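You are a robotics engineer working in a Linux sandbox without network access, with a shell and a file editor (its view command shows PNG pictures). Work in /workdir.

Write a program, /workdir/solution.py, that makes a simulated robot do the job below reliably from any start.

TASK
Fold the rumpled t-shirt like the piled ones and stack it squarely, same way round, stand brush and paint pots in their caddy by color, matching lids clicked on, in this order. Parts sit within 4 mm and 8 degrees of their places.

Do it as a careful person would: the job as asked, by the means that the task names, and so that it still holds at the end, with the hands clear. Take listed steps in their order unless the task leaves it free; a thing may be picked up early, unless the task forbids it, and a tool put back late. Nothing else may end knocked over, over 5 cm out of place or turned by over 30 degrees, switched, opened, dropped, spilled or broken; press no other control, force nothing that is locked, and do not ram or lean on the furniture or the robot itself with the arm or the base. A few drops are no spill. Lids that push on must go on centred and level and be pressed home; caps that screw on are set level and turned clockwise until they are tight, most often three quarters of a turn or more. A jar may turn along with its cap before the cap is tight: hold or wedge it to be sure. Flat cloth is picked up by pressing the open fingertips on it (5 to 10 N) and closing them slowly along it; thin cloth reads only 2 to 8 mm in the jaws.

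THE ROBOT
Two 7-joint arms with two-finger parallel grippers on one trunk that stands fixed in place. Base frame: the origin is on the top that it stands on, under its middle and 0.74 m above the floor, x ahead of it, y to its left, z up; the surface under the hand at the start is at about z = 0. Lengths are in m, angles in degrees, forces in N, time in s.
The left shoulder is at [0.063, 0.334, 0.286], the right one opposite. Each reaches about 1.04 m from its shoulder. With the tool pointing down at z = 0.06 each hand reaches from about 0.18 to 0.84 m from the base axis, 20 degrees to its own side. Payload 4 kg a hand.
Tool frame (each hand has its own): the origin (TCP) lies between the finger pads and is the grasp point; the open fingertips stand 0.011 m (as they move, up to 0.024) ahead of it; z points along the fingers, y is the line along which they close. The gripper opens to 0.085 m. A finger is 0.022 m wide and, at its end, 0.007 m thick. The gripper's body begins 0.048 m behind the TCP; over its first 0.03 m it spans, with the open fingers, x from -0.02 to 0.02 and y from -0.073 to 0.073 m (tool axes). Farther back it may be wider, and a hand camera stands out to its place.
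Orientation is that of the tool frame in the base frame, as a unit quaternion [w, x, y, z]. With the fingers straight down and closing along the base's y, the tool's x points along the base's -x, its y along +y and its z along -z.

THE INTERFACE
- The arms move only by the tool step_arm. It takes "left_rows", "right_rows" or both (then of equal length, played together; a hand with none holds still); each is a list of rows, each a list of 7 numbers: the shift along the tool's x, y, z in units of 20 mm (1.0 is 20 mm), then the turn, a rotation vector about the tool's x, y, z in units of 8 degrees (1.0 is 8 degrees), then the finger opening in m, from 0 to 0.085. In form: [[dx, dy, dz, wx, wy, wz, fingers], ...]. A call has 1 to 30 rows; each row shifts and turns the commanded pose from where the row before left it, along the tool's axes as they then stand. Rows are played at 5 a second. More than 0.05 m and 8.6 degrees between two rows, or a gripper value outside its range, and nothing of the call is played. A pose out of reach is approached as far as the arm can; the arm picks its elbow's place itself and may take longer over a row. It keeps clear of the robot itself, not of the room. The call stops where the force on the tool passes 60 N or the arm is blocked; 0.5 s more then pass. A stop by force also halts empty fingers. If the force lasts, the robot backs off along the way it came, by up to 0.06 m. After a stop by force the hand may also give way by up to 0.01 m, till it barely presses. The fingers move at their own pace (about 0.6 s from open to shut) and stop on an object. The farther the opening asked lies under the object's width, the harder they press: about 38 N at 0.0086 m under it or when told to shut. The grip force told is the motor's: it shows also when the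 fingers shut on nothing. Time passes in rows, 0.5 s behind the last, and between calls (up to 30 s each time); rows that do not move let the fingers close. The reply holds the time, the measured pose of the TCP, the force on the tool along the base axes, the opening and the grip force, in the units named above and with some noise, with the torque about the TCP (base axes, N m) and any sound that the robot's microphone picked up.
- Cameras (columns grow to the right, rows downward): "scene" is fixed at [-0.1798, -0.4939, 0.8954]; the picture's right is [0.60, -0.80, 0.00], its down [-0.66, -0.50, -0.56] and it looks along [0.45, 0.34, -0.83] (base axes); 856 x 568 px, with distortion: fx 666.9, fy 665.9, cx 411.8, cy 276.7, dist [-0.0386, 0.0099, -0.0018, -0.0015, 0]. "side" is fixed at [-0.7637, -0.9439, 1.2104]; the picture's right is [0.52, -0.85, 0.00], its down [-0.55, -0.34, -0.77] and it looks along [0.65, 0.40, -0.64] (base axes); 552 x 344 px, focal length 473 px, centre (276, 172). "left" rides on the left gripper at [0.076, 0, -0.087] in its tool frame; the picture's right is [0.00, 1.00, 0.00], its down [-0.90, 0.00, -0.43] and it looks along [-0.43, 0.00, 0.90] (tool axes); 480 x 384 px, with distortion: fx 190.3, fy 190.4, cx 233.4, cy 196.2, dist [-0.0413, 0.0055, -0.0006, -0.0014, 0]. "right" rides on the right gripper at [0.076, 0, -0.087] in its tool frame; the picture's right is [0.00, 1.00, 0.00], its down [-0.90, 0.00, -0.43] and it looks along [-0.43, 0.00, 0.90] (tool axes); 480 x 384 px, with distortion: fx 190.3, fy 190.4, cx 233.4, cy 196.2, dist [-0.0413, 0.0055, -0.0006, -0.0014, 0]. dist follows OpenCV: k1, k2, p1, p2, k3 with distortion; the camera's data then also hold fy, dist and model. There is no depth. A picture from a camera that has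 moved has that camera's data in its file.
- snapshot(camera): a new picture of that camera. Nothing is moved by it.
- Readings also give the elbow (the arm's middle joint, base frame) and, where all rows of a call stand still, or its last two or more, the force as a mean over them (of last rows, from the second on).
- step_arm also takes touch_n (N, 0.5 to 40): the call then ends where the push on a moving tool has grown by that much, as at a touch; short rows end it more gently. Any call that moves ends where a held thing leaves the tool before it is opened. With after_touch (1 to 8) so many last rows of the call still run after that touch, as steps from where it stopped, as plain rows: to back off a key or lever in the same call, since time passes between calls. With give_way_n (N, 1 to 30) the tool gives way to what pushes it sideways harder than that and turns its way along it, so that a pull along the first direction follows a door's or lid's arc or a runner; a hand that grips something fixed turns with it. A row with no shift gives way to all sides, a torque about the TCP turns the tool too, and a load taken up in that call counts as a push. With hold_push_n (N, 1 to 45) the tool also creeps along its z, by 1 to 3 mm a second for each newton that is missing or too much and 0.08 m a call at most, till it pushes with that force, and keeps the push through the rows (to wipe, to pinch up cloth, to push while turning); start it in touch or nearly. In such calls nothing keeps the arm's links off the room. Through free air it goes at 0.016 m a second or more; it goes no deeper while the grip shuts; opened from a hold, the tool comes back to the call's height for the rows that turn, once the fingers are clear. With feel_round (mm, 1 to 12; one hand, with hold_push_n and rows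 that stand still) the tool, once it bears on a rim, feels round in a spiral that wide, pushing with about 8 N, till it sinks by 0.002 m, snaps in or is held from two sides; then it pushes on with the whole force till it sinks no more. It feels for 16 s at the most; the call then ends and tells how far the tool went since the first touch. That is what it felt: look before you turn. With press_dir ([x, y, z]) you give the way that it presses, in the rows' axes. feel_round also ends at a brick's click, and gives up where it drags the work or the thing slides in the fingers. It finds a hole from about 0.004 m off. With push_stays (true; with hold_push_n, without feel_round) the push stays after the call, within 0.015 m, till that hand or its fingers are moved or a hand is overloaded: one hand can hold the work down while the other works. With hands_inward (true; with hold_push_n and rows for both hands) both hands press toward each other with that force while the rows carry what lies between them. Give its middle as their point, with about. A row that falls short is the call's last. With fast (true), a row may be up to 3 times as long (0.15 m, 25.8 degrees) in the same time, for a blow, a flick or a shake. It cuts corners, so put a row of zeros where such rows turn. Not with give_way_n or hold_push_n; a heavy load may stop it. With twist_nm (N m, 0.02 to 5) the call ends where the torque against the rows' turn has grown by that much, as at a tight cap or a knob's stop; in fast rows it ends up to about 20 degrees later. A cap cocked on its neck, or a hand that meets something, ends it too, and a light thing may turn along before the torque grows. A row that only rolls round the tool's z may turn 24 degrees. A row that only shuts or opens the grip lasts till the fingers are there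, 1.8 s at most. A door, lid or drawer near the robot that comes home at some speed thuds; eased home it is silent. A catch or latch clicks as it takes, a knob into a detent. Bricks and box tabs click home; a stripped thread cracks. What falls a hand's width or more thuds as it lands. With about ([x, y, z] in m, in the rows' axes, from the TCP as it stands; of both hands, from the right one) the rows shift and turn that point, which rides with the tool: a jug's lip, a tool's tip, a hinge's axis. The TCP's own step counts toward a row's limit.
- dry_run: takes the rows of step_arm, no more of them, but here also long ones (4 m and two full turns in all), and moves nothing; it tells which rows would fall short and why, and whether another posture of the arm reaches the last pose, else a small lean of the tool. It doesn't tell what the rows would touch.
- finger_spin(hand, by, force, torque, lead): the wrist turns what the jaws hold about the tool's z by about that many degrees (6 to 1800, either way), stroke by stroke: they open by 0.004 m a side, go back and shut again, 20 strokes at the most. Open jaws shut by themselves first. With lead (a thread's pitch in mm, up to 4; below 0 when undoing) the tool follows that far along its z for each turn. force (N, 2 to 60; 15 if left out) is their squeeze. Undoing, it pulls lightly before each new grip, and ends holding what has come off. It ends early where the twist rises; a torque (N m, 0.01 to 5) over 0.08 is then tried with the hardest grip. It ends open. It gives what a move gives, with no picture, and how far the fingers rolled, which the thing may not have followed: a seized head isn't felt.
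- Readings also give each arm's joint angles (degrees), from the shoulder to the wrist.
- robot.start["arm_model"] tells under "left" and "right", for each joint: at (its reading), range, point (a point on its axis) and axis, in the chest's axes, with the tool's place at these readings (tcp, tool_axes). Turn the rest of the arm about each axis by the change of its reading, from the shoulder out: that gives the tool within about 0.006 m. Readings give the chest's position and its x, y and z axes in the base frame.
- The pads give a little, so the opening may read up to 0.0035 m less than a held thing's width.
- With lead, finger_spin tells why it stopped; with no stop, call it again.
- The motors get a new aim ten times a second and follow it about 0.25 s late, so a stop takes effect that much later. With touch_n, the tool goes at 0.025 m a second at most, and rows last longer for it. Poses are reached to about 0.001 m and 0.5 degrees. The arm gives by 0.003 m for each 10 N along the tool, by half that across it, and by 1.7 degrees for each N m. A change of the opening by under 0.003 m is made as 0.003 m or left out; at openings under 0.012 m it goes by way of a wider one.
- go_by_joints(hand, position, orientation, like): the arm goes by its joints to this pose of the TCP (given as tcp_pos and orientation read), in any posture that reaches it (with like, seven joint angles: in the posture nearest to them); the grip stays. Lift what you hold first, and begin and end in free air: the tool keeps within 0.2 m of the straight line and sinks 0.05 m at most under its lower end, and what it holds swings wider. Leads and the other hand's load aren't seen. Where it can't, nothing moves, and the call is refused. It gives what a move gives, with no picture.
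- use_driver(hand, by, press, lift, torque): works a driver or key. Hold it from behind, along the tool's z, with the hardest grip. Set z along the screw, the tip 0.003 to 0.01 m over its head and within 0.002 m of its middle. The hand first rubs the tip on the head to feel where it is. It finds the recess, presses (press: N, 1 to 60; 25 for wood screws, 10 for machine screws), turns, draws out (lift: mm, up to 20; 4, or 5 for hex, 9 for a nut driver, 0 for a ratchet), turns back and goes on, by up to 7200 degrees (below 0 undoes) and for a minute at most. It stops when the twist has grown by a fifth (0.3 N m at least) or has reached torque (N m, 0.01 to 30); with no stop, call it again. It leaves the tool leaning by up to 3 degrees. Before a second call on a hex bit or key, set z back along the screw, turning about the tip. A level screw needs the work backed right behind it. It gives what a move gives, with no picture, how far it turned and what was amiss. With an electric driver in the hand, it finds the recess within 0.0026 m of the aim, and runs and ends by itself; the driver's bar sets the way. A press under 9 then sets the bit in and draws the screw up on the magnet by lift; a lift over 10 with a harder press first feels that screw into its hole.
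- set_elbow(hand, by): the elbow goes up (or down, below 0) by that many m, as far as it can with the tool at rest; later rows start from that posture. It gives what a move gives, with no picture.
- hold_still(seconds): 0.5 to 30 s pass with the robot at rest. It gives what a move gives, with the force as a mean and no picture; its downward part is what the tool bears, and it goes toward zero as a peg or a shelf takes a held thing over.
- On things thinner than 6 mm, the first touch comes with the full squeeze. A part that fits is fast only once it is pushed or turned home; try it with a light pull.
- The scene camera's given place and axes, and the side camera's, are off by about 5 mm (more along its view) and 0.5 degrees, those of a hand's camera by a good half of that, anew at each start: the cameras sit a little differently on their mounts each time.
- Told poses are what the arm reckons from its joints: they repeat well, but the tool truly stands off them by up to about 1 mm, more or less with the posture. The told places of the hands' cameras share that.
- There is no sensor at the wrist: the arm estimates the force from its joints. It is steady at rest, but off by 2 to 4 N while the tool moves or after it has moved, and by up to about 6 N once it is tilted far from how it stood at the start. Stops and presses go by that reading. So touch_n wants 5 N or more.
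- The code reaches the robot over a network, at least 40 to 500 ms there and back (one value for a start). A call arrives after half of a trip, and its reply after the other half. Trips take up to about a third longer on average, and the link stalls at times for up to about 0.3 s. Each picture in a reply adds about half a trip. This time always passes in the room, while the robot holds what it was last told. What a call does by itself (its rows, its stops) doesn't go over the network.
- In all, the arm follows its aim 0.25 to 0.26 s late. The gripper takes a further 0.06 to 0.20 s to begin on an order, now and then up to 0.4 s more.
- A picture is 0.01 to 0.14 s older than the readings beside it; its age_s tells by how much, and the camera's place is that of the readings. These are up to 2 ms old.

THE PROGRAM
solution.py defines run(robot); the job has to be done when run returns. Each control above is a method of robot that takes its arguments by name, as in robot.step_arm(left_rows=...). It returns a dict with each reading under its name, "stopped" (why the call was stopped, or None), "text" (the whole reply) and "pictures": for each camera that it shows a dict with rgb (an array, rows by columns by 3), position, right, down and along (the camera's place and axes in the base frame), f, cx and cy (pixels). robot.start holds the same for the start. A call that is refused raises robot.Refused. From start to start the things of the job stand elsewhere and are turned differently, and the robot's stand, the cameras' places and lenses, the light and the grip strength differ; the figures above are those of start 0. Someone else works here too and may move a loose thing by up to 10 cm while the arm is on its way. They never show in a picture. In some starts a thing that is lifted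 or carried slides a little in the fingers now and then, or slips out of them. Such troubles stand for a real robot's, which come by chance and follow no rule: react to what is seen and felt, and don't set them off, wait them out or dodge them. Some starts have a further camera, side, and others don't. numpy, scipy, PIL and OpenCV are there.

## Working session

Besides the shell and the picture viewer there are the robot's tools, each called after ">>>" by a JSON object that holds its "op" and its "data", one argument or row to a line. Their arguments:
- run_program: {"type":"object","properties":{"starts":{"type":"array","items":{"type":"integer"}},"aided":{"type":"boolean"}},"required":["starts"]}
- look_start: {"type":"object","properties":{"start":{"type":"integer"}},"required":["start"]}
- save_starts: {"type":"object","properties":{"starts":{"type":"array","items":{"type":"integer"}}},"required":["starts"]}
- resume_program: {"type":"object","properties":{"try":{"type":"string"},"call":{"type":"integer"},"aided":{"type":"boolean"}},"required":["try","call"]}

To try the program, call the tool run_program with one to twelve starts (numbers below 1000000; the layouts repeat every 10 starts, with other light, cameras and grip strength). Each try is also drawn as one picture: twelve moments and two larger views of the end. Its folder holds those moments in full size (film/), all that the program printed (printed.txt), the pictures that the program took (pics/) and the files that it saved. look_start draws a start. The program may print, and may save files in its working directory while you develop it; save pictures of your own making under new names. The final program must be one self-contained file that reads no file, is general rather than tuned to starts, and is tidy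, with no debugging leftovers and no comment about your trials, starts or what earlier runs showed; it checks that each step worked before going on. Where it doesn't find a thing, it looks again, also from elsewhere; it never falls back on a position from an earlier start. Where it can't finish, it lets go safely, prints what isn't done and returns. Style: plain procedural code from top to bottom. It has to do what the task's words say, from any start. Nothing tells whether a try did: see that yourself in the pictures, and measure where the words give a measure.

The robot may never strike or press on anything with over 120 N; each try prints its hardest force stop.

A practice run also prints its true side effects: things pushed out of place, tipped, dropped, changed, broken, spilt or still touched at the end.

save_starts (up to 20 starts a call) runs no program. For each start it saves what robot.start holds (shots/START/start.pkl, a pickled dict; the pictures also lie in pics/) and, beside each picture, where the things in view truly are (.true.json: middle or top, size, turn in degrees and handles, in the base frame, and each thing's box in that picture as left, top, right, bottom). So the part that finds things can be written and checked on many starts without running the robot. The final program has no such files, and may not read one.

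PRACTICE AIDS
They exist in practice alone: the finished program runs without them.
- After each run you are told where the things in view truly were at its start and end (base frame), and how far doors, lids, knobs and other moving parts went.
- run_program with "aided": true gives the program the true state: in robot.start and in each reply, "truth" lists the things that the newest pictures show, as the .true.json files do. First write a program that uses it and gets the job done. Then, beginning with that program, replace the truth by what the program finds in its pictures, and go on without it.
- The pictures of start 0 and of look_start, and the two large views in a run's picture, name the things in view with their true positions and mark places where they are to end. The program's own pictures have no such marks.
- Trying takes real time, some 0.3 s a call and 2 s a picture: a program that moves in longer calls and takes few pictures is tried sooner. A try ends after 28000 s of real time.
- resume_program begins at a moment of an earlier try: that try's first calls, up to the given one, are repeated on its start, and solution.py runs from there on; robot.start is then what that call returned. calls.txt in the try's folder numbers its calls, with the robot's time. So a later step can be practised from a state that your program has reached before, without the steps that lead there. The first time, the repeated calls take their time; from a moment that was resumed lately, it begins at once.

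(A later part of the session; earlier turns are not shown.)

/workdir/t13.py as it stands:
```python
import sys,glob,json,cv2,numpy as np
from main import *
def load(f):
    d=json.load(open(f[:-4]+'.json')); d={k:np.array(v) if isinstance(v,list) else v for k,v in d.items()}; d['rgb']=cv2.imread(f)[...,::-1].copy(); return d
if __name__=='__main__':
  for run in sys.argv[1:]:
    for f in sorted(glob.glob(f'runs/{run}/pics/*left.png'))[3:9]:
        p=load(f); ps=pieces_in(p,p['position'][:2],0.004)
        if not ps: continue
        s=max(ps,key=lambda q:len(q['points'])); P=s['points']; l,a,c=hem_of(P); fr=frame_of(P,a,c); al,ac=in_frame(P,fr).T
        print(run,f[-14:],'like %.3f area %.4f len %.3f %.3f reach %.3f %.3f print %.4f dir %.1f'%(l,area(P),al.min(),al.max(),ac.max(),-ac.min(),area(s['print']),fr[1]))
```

>>> {"op": "run_program", "data": {
  "starts": [215,216,217,218,219,220,221,222,223,224,225,226]
}}

```text
start 215: the program ran to its end; ended at 430 s after 203 calls; force stops 0; side effects: none; picture: runs/066_start215/film.png
truly, at the start (base frame, m): purple t-shirt middle [0.14, -0.099, 0.032], its own corners (two of the hem, then the upper outer ends) [[0.094, -0.18, 0.004], [0.162, -0.13, 0.001], [0.242, -0.096, 0.003], [0.052, -0.063, 0.009]], the middle of its top edge [0.165, -0.012, 0.01], 22% lying open; orange paint pot middle [0.364, -0.435, 0.028], turned -45.0 degrees; black paint pot middle [0.415, -0.486, 0.028], turned -45.0 degrees; green paint pot middle [0.313, -0.384, 0.028], turned -45.0 degrees; stencil brush middle [0.272, -0.527, 0.042], turned -45.0 degrees; orange pot lid middle [0.37, -0.537, 0.012], turned -45.0 degrees; black pot lid middle [0.262, -0.429, 0.012], turned -45.0 degrees; green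 pot lid middle [0.316, -0.483, 0.012], turned -45.0 degrees; paint caddy middle [0.428, -0.371, 0.018], turned -45.0 degrees; paint board middle [0.357, -0.442, 0.003], turned -45.0 degrees; orange napkin middle [0.737, -0.148, 0.014], its own corners [[0.801, -0.157, 0.001], [0.782, -0.065, 0.004], [0.633, -0.167, 0.001], [0.773, -0.258, 0.001]], 34% lying open
truly, at the end (base frame, m): purple t-shirt middle [-0.109, 0.19, 0.055], its own corners (two of the hem, then the upper outer ends) [[-0.053, 0.261, 0.049], [-0.026, 0.204, 0.047], [-0.077, 0.169, 0.056], [-0.103, 0.184, 0.061]], the middle of its top edge [-0.014, 0.224, 0.042], 28% lying open; orange paint pot middle [0.381, -0.313, 0.034], turned -44.0 degrees; black paint pot middle [0.421, -0.353, 0.034], turned -43.0 degrees; green paint pot middle [0.46, -0.392, 0.034], turned -44.0 degrees; stencil brush middle [0.494, -0.428, 0.046], turned -46.0 degrees; orange pot lid middle [0.381, -0.313, 0.055], turned -40.0 degrees; black pot lid middle [0.421, -0.353, 0.055], turned -40.0 degrees; green pot lid middle [0.46, -0.392, 0.055], turned -40.0 degrees; paint caddy middle [0.43, -0.371, 0.018], turned -45.0 degrees; paint board middle [0.358, -0.442, 0.003], turned -45.0 degrees; folded purple t-shirt middle [-0.093, 0.192, 0.03], turned -69.0 degrees; folded purple t-shirt middle [-0.092, 0.195, 0.01], turned -72.0 degrees; red tape gun middle [-0.253, 0.499, 0.029], turned 55.0 degrees; orange napkin middle [0.737, -0.148, 0.014], its own corners [[0.801, -0.157, 0.001], [0.782, -0.065, 0.004], [0.633, -0.167, 0.001], [0.773, -0.258, 0.001]], 34% lying open

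start 216: the program ran to its end; ended at 390 s after 188 calls; force stops 0; side effects: none; picture: runs/066_start216/film.png
truly, at the start (base frame, m): purple t-shirt middle [0.175, -0.134, 0.032], its own corners (two of the hem, then the upper outer ends) [[0.129, -0.216, 0.004], [0.197, -0.165, 0.001], [0.278, -0.132, 0.003], [0.088, -0.099, 0.009]], the middle of its top edge [0.2, -0.047, 0.01], 22% lying open; orange paint pot middle [0.4, -0.47, 0.028], turned -45.0 degrees; black paint pot middle [0.45, -0.521, 0.028], turned -45.0 degrees; green paint pot middle [0.349, -0.419, 0.028], turned -45.0 degrees; stencil brush middle [0.308, -0.562, 0.042], turned -45.0 degrees; orange pot lid middle [0.405, -0.572, 0.012], turned -45.0 degrees; black pot lid middle [0.298, -0.465, 0.012], turned -45.0 degrees; green pot lid middle [0.351, -0.518, 0.012], turned -45.0 degrees; paint board middle [0.392, -0.477, 0.003], turned -45.0 degrees; paint caddy middle [0.463, -0.407, 0.018], turned -45.0 degrees
truly, at the end (base frame, m): purple t-shirt middle [-0.11, 0.164, 0.054], its own corners (two of the hem, then the upper outer ends) [[-0.092, 0.258, 0.05], [-0.04, 0.203, 0.047], [-0.044, 0.141, 0.053], [-0.111, 0.185, 0.048]], the middle of its top edge [-0.06, 0.253, 0.043], 29% lying open; orange paint pot middle [0.416, -0.35, 0.034], turned -45.0 degrees; black paint pot middle [0.456, -0.389, 0.034], turned -45.0 degrees; green paint pot middle [0.495, -0.429, 0.034], turned -45.0 degrees; stencil brush middle [0.53, -0.464, 0.046], turned -46.0 degrees; orange pot lid middle [0.416, -0.35, 0.055], turned -44.0 degrees; black pot lid middle [0.456, -0.389, 0.055], turned -45.0 degrees; green pot lid middle [0.495, -0.429, 0.055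], turned -45.0 degrees; paint caddy middle [0.465, -0.407, 0.018], turned -45.0 degrees; paint board middle [0.393, -0.477, 0.003], turned -45.0 degrees; folded purple t-shirt middle [-0.097, 0.174, 0.03], turned -37.0 degrees; folded purple t-shirt middle [-0.1, 0.184, 0.01], turned -39.0 degrees; red tape gun middle [-0.217, 0.463, 0.029], turned 55.0 degrees

start 217: the program ran to its end; ended at 361 s after 196 calls; force stops 0; side effects: none; picture: runs/066_start217/film.png
truly, at the start (base frame, m): purple t-shirt middle [0.069, -0.169, 0.032], its own corners (two of the hem, then the upper outer ends) [[0.023, -0.251, 0.004], [0.091, -0.201, 0.001], [0.172, -0.167, 0.003], [-0.018, -0.134, 0.009]], the middle of its top edge [0.094, -0.082, 0.01], 22% lying open; orange paint pot middle [0.293, -0.506, 0.028], turned -45.0 degrees; black paint pot middle [0.344, -0.556, 0.028], turned -45.0 degrees; green paint pot middle [0.243, -0.455, 0.028], turned -45.0 degrees; stencil brush middle [0.202, -0.598, 0.042], turned -45.0 degrees; orange pot lid middle [0.299, -0.607, 0.012], turned -45.0 degrees; black pot lid middle [0.192, -0.5, 0.012], turned -45.0 degrees; green pot lid middle [0.245, -0.554, 0.012], turned -45.0 degrees; paint board middle [0.286, -0.513, 0.003], turned -45.0 degrees; paint caddy middle [0.357, -0.442, 0.018], turned -45.0 degrees
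truly, at the end (base frame, m): purple t-shirt middle [-0.12, 0.118, 0.054], its own corners (two of the hem, then the upper outer ends) [[-0.105, 0.212, 0.057], [-0.058, 0.17, 0.05], [-0.079, 0.14, 0.054], [-0.141, 0.135, 0.052]], the middle of its top edge [-0.049, 0.19, 0.042], 28% lying open; orange paint pot middle [0.31, -0.384, 0.034], turned -45.0 degrees; black paint pot middle [0.349, -0.425, 0.034], turned -45.0 degrees; green paint pot middle [0.387, -0.465, 0.034], turned -45.0 degrees; stencil brush middle [0.422, -0.5, 0.046], turned -45.0 degrees; orange pot lid middle [0.31, -0.384, 0.055], turned -45.0 degrees; black pot lid middle [0.349, -0.425, 0.055], turned -45.0 degrees; green pot lid middle [0.387, -0.465, 0.055], turned -46.0 degrees; paint caddy middle [0.358, -0.443, 0.018], turned -46.0 degrees; paint board middle [0.287, -0.513, 0.003], turned -45.0 degrees; folded purple t-shirt middle [-0.121, 0.128, 0.03], turned -36.0 degrees; folded purple t-shirt middle [-0.124, 0.138, 0.01], turned -39.0 degrees

start 218: the program ran to its end; ended at 381 s after 207 calls; force stops 0; side effects: none; picture: runs/066_start218/film.png
truly, at the start (base frame, m): purple t-shirt middle [0.14, -0.099, 0.032], its own corners (two of the hem, then the upper outer ends) [[0.094, -0.18, 0.004], [0.162, -0.13, 0.001], [0.242, -0.096, 0.003], [0.052, -0.063, 0.009]], the middle of its top edge [0.165, -0.012, 0.01], 22% lying open; orange paint pot middle [0.364, -0.435, 0.028], turned -45.0 degrees; black paint pot middle [0.415, -0.486, 0.028], turned -45.0 degrees; green paint pot middle [0.313, -0.384, 0.028], turned -45.0 degrees; stencil brush middle [0.272, -0.527, 0.042], turned -45.0 degrees; orange pot lid middle [0.37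, -0.537, 0.012], turned -45.0 degrees; black pot lid middle [0.262, -0.429, 0.012], turned -45.0 degrees; green pot lid middle [0.316, -0.483, 0.012], turned -45.0 degrees; paint board middle [0.357, -0.442, 0.003], turned -45.0 degrees; paint caddy middle [0.428, -0.371, 0.018], turned -45.0 degrees
truly, at the end (base frame, m): purple t-shirt middle [-0.107, 0.172, 0.054], its own corners (two of the hem, then the upper outer ends) [[-0.093, 0.265, 0.052], [-0.037, 0.214, 0.054], [-0.087, 0.194, 0.046], [-0.122, 0.176, 0.048]], the middle of its top edge [-0.057, 0.263, 0.043], 29% lying open; orange paint pot middle [0.378, -0.314, 0.034], turned 58.0 degrees; black paint pot middle [0.417, -0.354, 0.034], turned -45.0 degrees; green paint pot middle [0.456, -0.393, 0.034], turned -44.0 degrees; stencil brush middle [0.491, -0.428, 0.046], turned -46.0 degrees; orange pot lid middle [0.378, -0.314, 0.055], turned -44.0 degrees; black pot lid middle [0.417, -0.354, 0.055], turned -44.0 degrees; green pot lid middle [0.456, -0.393, 0.055], turned -43.0 degrees; paint caddy middle [0.427, -0.371, 0.018], turned -45.0 degrees; paint board middle [0.357, -0.442, 0.003], turned -45.0 degrees; folded purple t-shirt middle [-0.1, 0.181, 0.03], turned -31.0 degrees; folded purple t-shirt middle [-0.104, 0.191, 0.01], turned -34.0 degrees; red tape gun middle [-0.253, 0.499, 0.029], turned 55.0 degrees

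start 219: the program ran to its end; ended at 347 s after 192 calls; force stops 0; side effects: none; picture: runs/066_start219/film.png
truly, at the start (base frame, m): purple t-shirt middle [0.069, -0.169, 0.032], its own corners (two of the hem, then the upper outer ends) [[0.023, -0.251, 0.004], [0.091, -0.201, 0.001], [0.172, -0.167, 0.003], [-0.018, -0.134, 0.009]], the middle of its top edge [0.094, -0.082, 0.01], 22% lying open; orange paint pot middle [0.293, -0.506, 0.028], turned -45.0 degrees; black paint pot middle [0.344, -0.556, 0.028], turned -45.0 degrees; green paint pot middle [0.243, -0.455, 0.028], turned -45.0 degrees; stencil brush middle [0.202, -0.598, 0.042], turned -45.0 degrees; orange pot lid middle [0.299, -0.607, 0.012], turned -45.0 degrees; black pot lid middle [0.192, -0.5, 0.012], turned -45.0 degrees; green pot lid middle [0.245, -0.554, 0.012], turned -45.0 degrees; orange napkin middle [0.666, -0.219, 0.014], its own corners [[0.731, -0.228, 0.001], [0.711, -0.136, 0.004], [0.562, -0.237, 0.001], [0.702, -0.329, 0.001]], 34% lying open
truly, at the end (base frame, m): purple t-shirt middle [-0.108, 0.184, 0.054], its own corners (two of the hem, then the upper outer ends) [[-0.094, 0.265, 0.047], [-0.021, 0.2, 0.047], [-0.061, 0.214, 0.044], [-0.111, 0.198, 0.053]], the middle of its top edge [-0.035, 0.266, 0.04], 30% lying open; orange paint pot middle [0.309, -0.383, 0.034], turned -45.0 degrees; black paint pot middle [0.348, -0.425, 0.034], turned -44.0 degrees; green paint pot middle [0.388, -0.464, 0.034], turned -45.0 degrees; stencil brush middle [0.422, -0.499, 0.046], turned -45.0 degrees; orange pot lid middle [0.309, -0.383, 0.055], turned -45.0 degrees; black pot lid middle [0.348, -0.425, 0.055], turned -45.0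 degrees; green pot lid middle [0.388, -0.464, 0.055], turned -45.0 degrees; paint caddy middle [0.358, -0.442, 0.018], turned -45.0 degrees; paint board middle [0.287, -0.513, 0.003], turned -45.0 degrees; folded purple t-shirt middle [-0.097, 0.186, 0.03], turned -47.0 degrees; folded purple t-shirt middle [-0.096, 0.193, 0.01], turned -50.0 degrees

start 220: the program ran to its end; ended at 365 s after 188 calls; force stops 0; side effects: none; picture: runs/066_start220/film.png
truly, at the start (base frame, m): purple t-shirt middle [0.14, -0.099, 0.032], its own corners (two of the hem, then the upper outer ends) [[0.094, -0.18, 0.004], [0.162, -0.13, 0.001], [0.242, -0.096, 0.003], [0.052, -0.063, 0.009]], the middle of its top edge [0.165, -0.012, 0.01], 22% lying open; orange paint pot middle [0.364, -0.435, 0.028], turned -45.0 degrees; black paint pot middle [0.415, -0.486, 0.028], turned -45.0 degrees; green paint pot middle [0.313, -0.384, 0.028], turned -45.0 degrees; stencil brush middle [0.272, -0.527, 0.042], turned -45.0 degrees; orange pot lid middle [0.37, -0.537, 0.012], turned -45.0 degrees; black pot lid middle [0.262, -0.429, 0.012], turned -45.0 degrees; green pot lid middle [0.316, -0.483, 0.012], turned -45.0 degrees; paint caddy middle [0.428, -0.371, 0.018], turned -45.0 degrees; paint board middle [0.357, -0.442, 0.003], turned -45.0 degrees
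truly, at the end (base frame, m): purple t-shirt middle [-0.112, 0.163, 0.054], its own corners (two of the hem, then the upper outer ends) [[-0.124, 0.233, 0.049], [-0.057, 0.221, 0.05], [-0.058, 0.18, 0.065], [-0.118, 0.18, 0.055]], the middle of its top edge [-0.056, 0.258, 0.042], 31% lying open; orange paint pot middle [0.383, -0.31, 0.034], turned -44.0 degrees; black paint pot middle [0.422, -0.35, 0.034], turned -44.0 degrees; green paint pot middle [0.461, -0.39, 0.034], turned -44.0 degrees; stencil brush middle [0.495, -0.424, 0.046], turned -46.0 degrees; orange pot lid middle [0.383, -0.31, 0.055], turned -41.0 degrees; black pot lid middle [0.422, -0.35, 0.055], turned -41.0 degrees; green pot lid middle [0.461, -0.39, 0.055], turned -41.0 degrees; paint caddy middle [0.431, -0.368, 0.018], turned -45.0 degrees; paint board middle [0.358, -0.442, 0.003], turned -45.0 degrees; folded purple t-shirt middle [-0.109, 0.174, 0.03], turned -25.0 degrees; folded purple t-shirt middle [-0.114, 0.183, 0.01], turned -28.0 degrees; red tape gun middle [-0.253, 0.499, 0.029], turned 55.0 degrees; orange napkin middle [0.737, -0.148, 0.014], its own corners [[0.801, -0.157, 0.001], [0.782, -0.065, 0.004], [0.633, -0.167, 0.001], [0.773, -0.258, 0.001]], 34% lying open

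start 221: the program ran to its end; ended at 386 s after 201 calls; force stops 0; side effects: none; picture: runs/066_start221/film.png
truly, at the start (base frame, m): purple t-shirt middle [0.104, -0.134, 0.032], its own corners (two of the hem, then the upper outer ends) [[0.059, -0.216, 0.004], [0.127, -0.165, 0.001], [0.207, -0.132, 0.003], [0.017, -0.099, 0.009]], the middle of its top edge [0.129, -0.047, 0.01], 22% lying open; orange paint pot middle [0.329, -0.47, 0.028], turned -45.0 degrees; black paint pot middle [0.38, -0.521, 0.028], turned -45.0 degrees; green paint pot middle [0.278, -0.419, 0.028], turned -45.0 degrees; stencil brush middle [0.237, -0.562, 0.042], turned -45.0 degrees; orange pot lid middle [0.334, -0.572, 0.012], turned -45.0 degrees; black pot lid middle [0.227, -0.465, 0.012], turned -45.0 degrees; green pot lid middle [0.281, -0.518, 0.012], turned -45.0 degrees; paint caddy middle [0.392, -0.407, 0.018], turned -45.0 degrees; paint board middle [0.322, -0.477, 0.003], turned -45.0 degrees; orange napkin middle [0.701, -0.183, 0.014], its own corners [[0.766, -0.192, 0.001], [0.746, -0.101, 0.004], [0.598, -0.202, 0.001], [0.738, -0.294, 0.001]], 34% lying open
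truly, at the end (base frame, m): purple t-shirt middle [-0.196, 0.059, 0.054], its own corners (two of the hem, then the upper outer ends) [[-0.212, 0.158, 0.045], [-0.153, 0.08, 0.048], [-0.15, 0.071, 0.062], [-0.185, 0.077, 0.056]], the middle of its top edge [-0.108, 0.132, 0.041], 33% lying open; orange paint pot middle [0.346, -0.349, 0.034], turned -45.0 degrees; black paint pot middle [0.385, -0.389, 0.034], turned -45.0 degrees; green paint pot middle [0.424, -0.429, 0.034], turned -45.0 degrees; stencil brush middle [0.459, -0.464, 0.046], turned -45.0 degrees; orange pot lid middle [0.346, -0.349, 0.055], turned -45.0 degrees; black pot lid middle [0.385, -0.389, 0.055], turned -46.0 degrees; green pot lid middle [0.424, -0.429, 0.055], turned -46.0 degrees; paint caddy middle [0.394, -0.407, 0.018], turned -45.0 degrees; paint board middle [0.322, -0.477, 0.003], turned -45.0 degrees; folded purple t-shirt middle [-0.186, 0.067, 0.03], turned -49.0 degrees; folded purple t-shirt middle [-0.185, 0.074, 0.01], turned -51.0 degrees

start 222: the program ran to its end; ended at 423 s after 229 calls; force stops 0; side effects: none; picture: runs/066_start222/film.png
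truly, at the start (base frame, m): purple t-shirt middle [0.069, -0.169, 0.032], its own corners (two of the hem, then the upper outer ends) [[0.023, -0.251, 0.004], [0.091, -0.201, 0.001], [0.172, -0.167, 0.003], [-0.018, -0.134, 0.009]], the middle of its top edge [0.094, -0.082, 0.01], 22% lying open; orange paint pot middle [0.293, -0.506, 0.028], turned -45.0 degrees; black paint pot middle [0.344, -0.556, 0.028], turned -45.0 degrees; green paint pot middle [0.243, -0.455, 0.028], turned -45.0 degrees; stencil brush middle [0.202, -0.598, 0.042], turned -45.0 degrees; orange pot lid middle [0.299, -0.607, 0.012], turned -45.0 degrees; black pot lid middle [0.192, -0.5, 0.012], turned -45.0 degrees; green pot lid middle [0.245, -0.554, 0.012], turned -45.0 degrees; paint board middle [0.286, -0.513, 0.003], turned -45.0 degrees; orange napkin middle [0.666, -0.219, 0.014], its own corners [[0.731, -0.228, 0.001], [0.711, -0.136, 0.004], [0.562, -0.237, 0.001], [0.702, -0.329, 0.001]], 34% lying open; paint caddy middle [0.357, -0.442, 0.018], turned -45.0 degrees
truly, at the end (base frame, m): purple t-shirt middle [-0.1, 0.204, 0.056], its own corners (two of the hem, then the upper outer ends) [[-0.035, 0.293, 0.047], [-0.02, 0.2, 0.052], [-0.072, 0.159, 0.056], [-0.103, 0.244, 0.05]], the middle of its top edge [-0.005, 0.238, 0.042], 26% lying open; orange paint pot middle [0.308, -0.384, 0.034], turned -46.0 degrees; black paint pot middle [0.348, -0.425, 0.034], turned -48.0 degrees; green paint pot middle [0.386, -0.464, 0.034], turned -46.0 degrees; stencil brush middle [0.421, -0.499, 0.046], turned -44.0 degrees; orange pot lid middle [0.308, -0.384, 0.055], turned -46.0 degrees; black pot lid middle [0.348, -0.425, 0.055], turned -81.0 degrees; green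 pot lid middle [0.386, -0.464, 0.055], turned -46.0 degrees; paint caddy middle [0.357, -0.442, 0.018], turned -45.0 degrees; paint board middle [0.287, -0.513, 0.003], turned -45.0 degrees; folded purple t-shirt middle [-0.094, 0.21, 0.03], turned -65.0 degrees; folded purple t-shirt middle [-0.094, 0.214, 0.01], turned -68.0 degrees; red tape gun middle [-0.323, 0.428, 0.029], turned 55.0 degrees

start 223: the program ran to its end; ended at 345 s after 191 calls; force stops 0; side effects: none; picture: runs/066_start223/film.png
truly, at the start (base frame, m): purple t-shirt middle [0.14, -0.169, 0.032], its own corners (two of the hem, then the upper outer ends) [[0.094, -0.251, 0.004], [0.162, -0.201, 0.001], [0.242, -0.167, 0.003], [0.052, -0.134, 0.009]], the middle of its top edge [0.165, -0.082, 0.01], 22% lying open; orange paint pot middle [0.364, -0.506, 0.028], turned -45.0 degrees; black paint pot middle [0.415, -0.556, 0.028], turned -45.0 degrees; green paint pot middle [0.313, -0.455, 0.028], turned -45.0 degrees; stencil brush middle [0.272, -0.598, 0.042], turned -45.0 degrees; orange pot lid middle [0.37, -0.607, 0.012], turned -45.0 degrees; black pot lid middle [0.262, -0.5, 0.012], turned -45.0 degrees; green pot lid middle [0.316, -0.554, 0.012], turned -45.0 degrees; paint caddy middle [0.428, -0.442, 0.018], turned -45.0 degrees; paint board middle [0.357, -0.513, 0.003], turned -45.0 degrees
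truly, at the end (base frame, m): purple t-shirt middle [-0.16, 0.063, 0.054], its own corners (two of the hem, then the upper outer ends) [[-0.138, 0.138, 0.047], [-0.063, 0.072, 0.048], [-0.089, 0.051, 0.057], [-0.187, 0.112, 0.05]], the middle of its top edge [-0.076, 0.131, 0.041], 28% lying open; orange paint pot middle [0.38, -0.384, 0.034], turned -46.0 degrees; black paint pot middle [0.419, -0.424, 0.034], turned -47.0 degrees; green paint pot middle [0.459, -0.464, 0.034], turned -46.0 degrees; stencil brush middle [0.492, -0.499, 0.046], turned -45.0 degrees; orange pot lid middle [0.38, -0.384, 0.055], turned -49.0 degrees; black pot lid middle [0.419, -0.424, 0.055], turned -49.0 degrees; green pot lid middle [0.459, -0.464, 0.055], turned -49.0 degrees; paint caddy middle [0.428, -0.442, 0.018], turned -45.0 degrees; paint board middle [0.357, -0.513, 0.003], turned -45.0 degrees; folded purple t-shirt middle [-0.159, 0.073, 0.03], turned -47.0 degrees; folded purple t-shirt middle [-0.158, 0.08, 0.01], turned -50.0 degrees; red tape gun middle [-0.253, 0.428, 0.029], turned 55.0 degrees

start 224: the program ran to its end; ended at 390 s after 206 calls; force stops 0; side effects: none; picture: runs/066_start224/film.png
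truly, at the start (base frame, m): purple t-shirt middle [0.14, -0.169, 0.032], its own corners (two of the hem, then the upper outer ends) [[0.094, -0.251, 0.004], [0.162, -0.201, 0.001], [0.242, -0.167, 0.003], [0.052, -0.134, 0.009]], the middle of its top edge [0.165, -0.082, 0.01], 22% lying open; orange paint pot middle [0.364, -0.506, 0.028], turned -45.0 degrees; black paint pot middle [0.415, -0.556, 0.028], turned -45.0 degrees; green paint pot middle [0.313, -0.455, 0.028], turned -45.0 degrees; stencil brush middle [0.272, -0.598, 0.042], turned -45.0 degrees; orange pot lid middle [0.37, -0.607, 0.012], turned -45.0 degrees; black pot lid middle [0.262, -0.5, 0.012], turned -45.0 degrees; green pot lid middle [0.316, -0.554, 0.012], turned -45.0 degrees; paint caddy middle [0.428, -0.442, 0.018], turned -45.0 degrees; paint board middle [0.357, -0.513, 0.003], turned -45.0 degrees; orange napkin middle [0.737, -0.219, 0.014], its own corners [[0.801, -0.228, 0.001], [0.782, -0.136, 0.004], [0.633, -0.237, 0.001], [0.773, -0.329, 0.001]], 34% lying open
truly, at the end (base frame, m): purple t-shirt middle [-0.077, 0.177, 0.056], its own corners (two of the hem, then the upper outer ends) [[-0.051, 0.247, 0.048], [-0.035, 0.189, 0.043], [-0.034, 0.154, 0.042], [-0.072, 0.197, 0.063]], the middle of its top edge [0.018, 0.242, 0.042], 30% lying open; orange paint pot middle [0.381, -0.384, 0.034], turned -45.0 degrees; black paint pot middle [0.421, -0.424, 0.034], turned -44.0 degrees; green paint pot middle [0.46, -0.464, 0.034], turned -46.0 degrees; stencil brush middle [0.494, -0.499, 0.046], turned -52.0 degrees; orange pot lid middle [0.381, -0.384, 0.055], turned -46.0 degrees; black pot lid middle [0.421, -0.424, 0.055], turned 0.0 degrees; green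 pot lid middle [0.46, -0.464, 0.055], turned -47.0 degrees; paint caddy middle [0.43, -0.443, 0.018], turned -45.0 degrees; paint board middle [0.358, -0.513, 0.003], turned -45.0 degrees; folded purple t-shirt middle [-0.064, 0.188, 0.03], turned -52.0 degrees; folded purple t-shirt middle [-0.063, 0.194, 0.01], turned -54.0 degrees; red tape gun middle [-0.253, 0.428, 0.029], turned 55.0 degrees

start 225: the program ran to its end; ended at 386 s after 203 calls; force stops 0; side effects: none; picture: runs/066_start225/film.png
truly, at the start (base frame, m): purple t-shirt middle [0.14, -0.099, 0.032], its own corners (two of the hem, then the upper outer ends) [[0.094, -0.18, 0.004], [0.162, -0.13, 0.001], [0.242, -0.096, 0.003], [0.052, -0.063, 0.009]], the middle of its top edge [0.165, -0.012, 0.01], 22% lying open; orange paint pot middle [0.364, -0.435, 0.028], turned -45.0 degrees; black paint pot middle [0.415, -0.486, 0.028], turned -45.0 degrees; green paint pot middle [0.313, -0.384, 0.028], turned -45.0 degrees; stencil brush middle [0.272, -0.527, 0.042], turned -45.0 degrees; orange pot lid middle [0.37, -0.537, 0.012], turned -45.0 degrees; black pot lid middle [0.262, -0.429, 0.012], turned -45.0 degrees; green pot lid middle [0.316, -0.483, 0.012], turned -45.0 degrees; paint caddy middle [0.428, -0.371, 0.018], turned -45.0 degrees; paint board middle [0.357, -0.442, 0.003], turned -45.0 degrees; orange napkin middle [0.737, -0.148, 0.014], its own corners [[0.801, -0.157, 0.001], [0.782, -0.065, 0.004], [0.633, -0.167, 0.001], [0.773, -0.258, 0.001]], 34% lying open
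truly, at the end (base frame, m): purple t-shirt middle [-0.112, 0.194, 0.055], its own corners (two of the hem, then the upper outer ends) [[-0.056, 0.272, 0.045], [-0.017, 0.175, 0.048], [-0.06, 0.17, 0.06], [-0.104, 0.238, 0.058]], the middle of its top edge [-0.012, 0.225, 0.042], 29% lying open; orange paint pot middle [0.38, -0.315, 0.034], turned -44.0 degrees; black paint pot middle [0.42, -0.354, 0.034], turned -44.0 degrees; green paint pot middle [0.459, -0.394, 0.034], turned -13.0 degrees; stencil brush middle [0.494, -0.428, 0.046], turned -45.0 degrees; orange pot lid middle [0.38, -0.315, 0.055], turned -42.0 degrees; black pot lid middle [0.42, -0.354, 0.055], turned -43.0 degrees; green pot lid middle [0.459, -0.394, 0.055], turned -42.0 degrees; paint caddy middle [0.429, -0.372, 0.018], turned -45.0 degrees; paint board middle [0.358, -0.442, 0.003], turned -45.0 degrees; folded purple t-shirt middle [-0.093, 0.192, 0.03], turned -69.0 degrees; folded purple t-shirt middle [-0.092, 0.195, 0.01], turned -72.0 degrees; red tape gun middle [-0.253, 0.499, 0.029], turned 55.0 degrees; orange napkin middle [0.737, -0.148, 0.014], its own corners [[0.801, -0.157, 0.001], [0.782, -0.065, 0.004], [0.633, -0.167, 0.001], [0.773, -0.258, 0.001]], 34% lying open

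start 226: the program ran to its end; ended at 406 s after 188 calls; force stops 0; side effects: none; picture: runs/066_start226/film.png
truly, at the start (base frame, m): purple t-shirt middle [0.175, -0.134, 0.032], its own corners (two of the hem, then the upper outer ends) [[0.129, -0.216, 0.004], [0.197, -0.165, 0.001], [0.278, -0.132, 0.003], [0.088, -0.099, 0.009]], the middle of its top edge [0.2, -0.047, 0.01], 22% lying open; orange paint pot middle [0.4, -0.47, 0.028], turned -45.0 degrees; black paint pot middle [0.45, -0.521, 0.028], turned -45.0 degrees; green paint pot middle [0.349, -0.419, 0.028], turned -45.0 degrees; stencil brush middle [0.308, -0.562, 0.042], turned -45.0 degrees; orange pot lid middle [0.405, -0.572, 0.012], turned -45.0 degrees; black pot lid middle [0.298, -0.465, 0.012], turned -45.0 degrees; green pot lid middle [0.351, -0.518, 0.012], turned -45.0 degrees; paint board middle [0.392, -0.477, 0.003], turned -45.0 degrees; paint caddy middle [0.463, -0.407, 0.018], turned -45.0 degrees
truly, at the end (base frame, m): purple t-shirt middle [-0.108, 0.171, 0.056], its own corners (two of the hem, then the upper outer ends) [[-0.12, 0.284, 0.033], [-0.044, 0.194, 0.053], [-0.05, 0.172, 0.062], [-0.123, 0.193, 0.062]], the middle of its top edge [-0.049, 0.26, 0.043], 30% lying open; orange paint pot middle [0.418, -0.348, 0.034], turned -45.0 degrees; black paint pot middle [0.457, -0.388, 0.034], turned -45.0 degrees; green paint pot middle [0.496, -0.428, 0.034], turned -45.0 degrees; stencil brush middle [0.53, -0.463, 0.046], turned -46.0 degrees; orange pot lid middle [0.418, -0.348, 0.055], turned -44.0 degrees; black pot lid middle [0.457, -0.388, 0.055], turned -44.0 degrees; green pot lid middle [0.496, -0.428, 0.055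], turned -44.0 degrees; paint caddy middle [0.466, -0.406, 0.018], turned -45.0 degrees; paint board middle [0.393, -0.477, 0.003], turned -45.0 degrees; folded purple t-shirt middle [-0.097, 0.174, 0.03], turned -37.0 degrees; folded purple t-shirt middle [-0.1, 0.184, 0.01], turned -39.0 degrees; red tape gun middle [-0.217, 0.463, 0.029], turned 55.0 degrees; orange napkin middle [0.772, -0.183, 0.014], its own corners [[0.837, -0.192, 0.001], [0.817, -0.101, 0.004], [0.669, -0.202, 0.001], [0.808, -0.294, 0.001]], 34% lying open
```

```bash
cd /workdir; cat review.py | head -60; python3 review.py v/r.png $(cd runs; ls -d 066_*)
```

```text
# usage: review.py out run... : package and final stack (in the bare pile's frame), from the pictures alone
import sys,re,glob,cv2,numpy as np
from t13 import *
def tile(p,fr,z,half=0.14):
    P=grid(fr[0],half,0.001,fr[1])[::-1,::-1]
    im=np.nan_to_num(sample(p,at_height(P,z),True)); return (im*min(2.2,200/np.percentile(im,80))).clip(0,255).astype(np.uint8).copy()
ims=[]
for run in sys.argv[2:]:
    ps=[load(f) for f in sorted(glob.glob(f'runs/{run}/pics/*left.png'))[1:]]
    pv=[i for i,p in enumerate(ps) if p['position'][0]<0.05 and p['position'][2]<0.41]
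    if not pv: print(run,'no pile view',len(ps)); continue
    i=pv[0]
    while i+1 in pv: i+=1
    pile=max([q for q in pieces_in(ps[i],(-0.13,0.15),PILE_TOP-0.008) if len(q['print'])],key=lambda q:len(q['points'])); fr=frame_of_pile(pile)
    p=ps[pv[-1]]; im=tile(p,fr,0.058)
    cv2.rectangle(im,(140-90,140-100),(140+90,140+100),(255,255,0),1); cv2.line(im,(140,0),(140,60),(0,255,255),1); cv2.putText(im,run.split('start')[1],(3,275),0,0.6,(255,0,0),2)
    st=max(pieces_in(p,fr[0],0.058),key=lambda q:len(q['points'])); o=in_frame(st['points'],fr); c=in_frame(st['creases'],fr)
    k=max(j for j in range(pv[-1]) if j not in pv); pk=max(pieces_in(ps[k],ps[k]['position'][:2],0.004),key=lambda q:len(q['points']) if q['points'].mean(0)[0]>0.1 else 0); f2=squared(pk['points'],-135)
    said=open(f'runs/{run}/printed.txt').read().strip()[-200:]
    print(run,'looks',len(ps),'pack',size_of(pk,f2).round(3),'stack',o.min(0).round(3),o.max(0).round(3),'print',in_frame(st['print'],fr).mean(0).round(3),'creases %.5f'%area(c[c[:,0]<0.03]),'right pics',len(glob.glob(f'runs/{run}/pics/*right.png')),said)
    ims.append(np.hstack([tile(ps[k],f2,0.012)[:,25:-25],im]))
C=3; ims+=[ims[0]*0]*(-len(ims)%C if len(ims)>C else 0)
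cv2.imwrite(sys.argv[1],np.vstack([np.hstack(ims[i:i+C]) for i in range(0,len(ims),C)])[...,::-1])
066_start215 looks 12 pack [0.184 0.179] stack [-0.099 -0.079] [0.09  0.092] print [-0.047 -0.001] creases 0.00016 right pics 36 
066_start216 looks 11 pack [0.19  0.177] stack [-0.105 -0.082] [0.095 0.105] print [-0.05   0.006] creases 0.00000 right pics 33 
066_start217 looks 11 pack [0.188 0.168] stack [-0.099 -0.091] [0.093 0.092] print [-0.049 -0.012] creases 0.00001 right pics 33 
066_start218 looks 12 pack [0.191 0.176] stack [-0.095 -0.088] [0.1   0.101] print [-0.046 -0.014] creases 0.00013 right pics 37 
066_start219 looks 12 pack [0.194 0.163] stack [-0.104 -0.078] [0.102 0.095] print [-0.038  0.003] creases 0.00001 right pics 33 
066_start220 looks 11 pack [0.193 0.171] stack [-0.104 -0.089] [0.1   0.089] print [-0.04  -0.007] creases 0.00000 right pics 33 
066_start221 looks 12 pack [0.192 0.183] stack [-0.103 -0.087] [0.101 0.107] print [-0.033 -0.01 ] creases 0.00022 right pics 37 
066_start222 looks 12 pack [0.192 0.162] stack [-0.096 -0.083] [0.096 0.091] print [-0.042 -0.004] creases 0.00001 right pics 41 
066_start223 looks 12 pack [0.191 0.176] stack [-0.099 -0.101] [0.098 0.092] print [-0.038 -0.011] creases 0.00007 right pics 33 
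066_start224 looks 12 pack [0.195 0.173] stack [-0.109 -0.084] [0.098 0.09 ] print [-0.038 -0.005] creases 0.00002 right pics 37 
066_start225 looks 12 pack [0.186 0.171] stack [-0.106 -0.077] [0.092 0.1  ] print [-0.047  0.011] creases 0.00000 right pics 36 
066_start226 looks 11 pack [0.195 0.174] stack [-0.1   -0.079] [0.102 0.104] print [-0.037  0.002] creases 0.00000 right pics 33 
```

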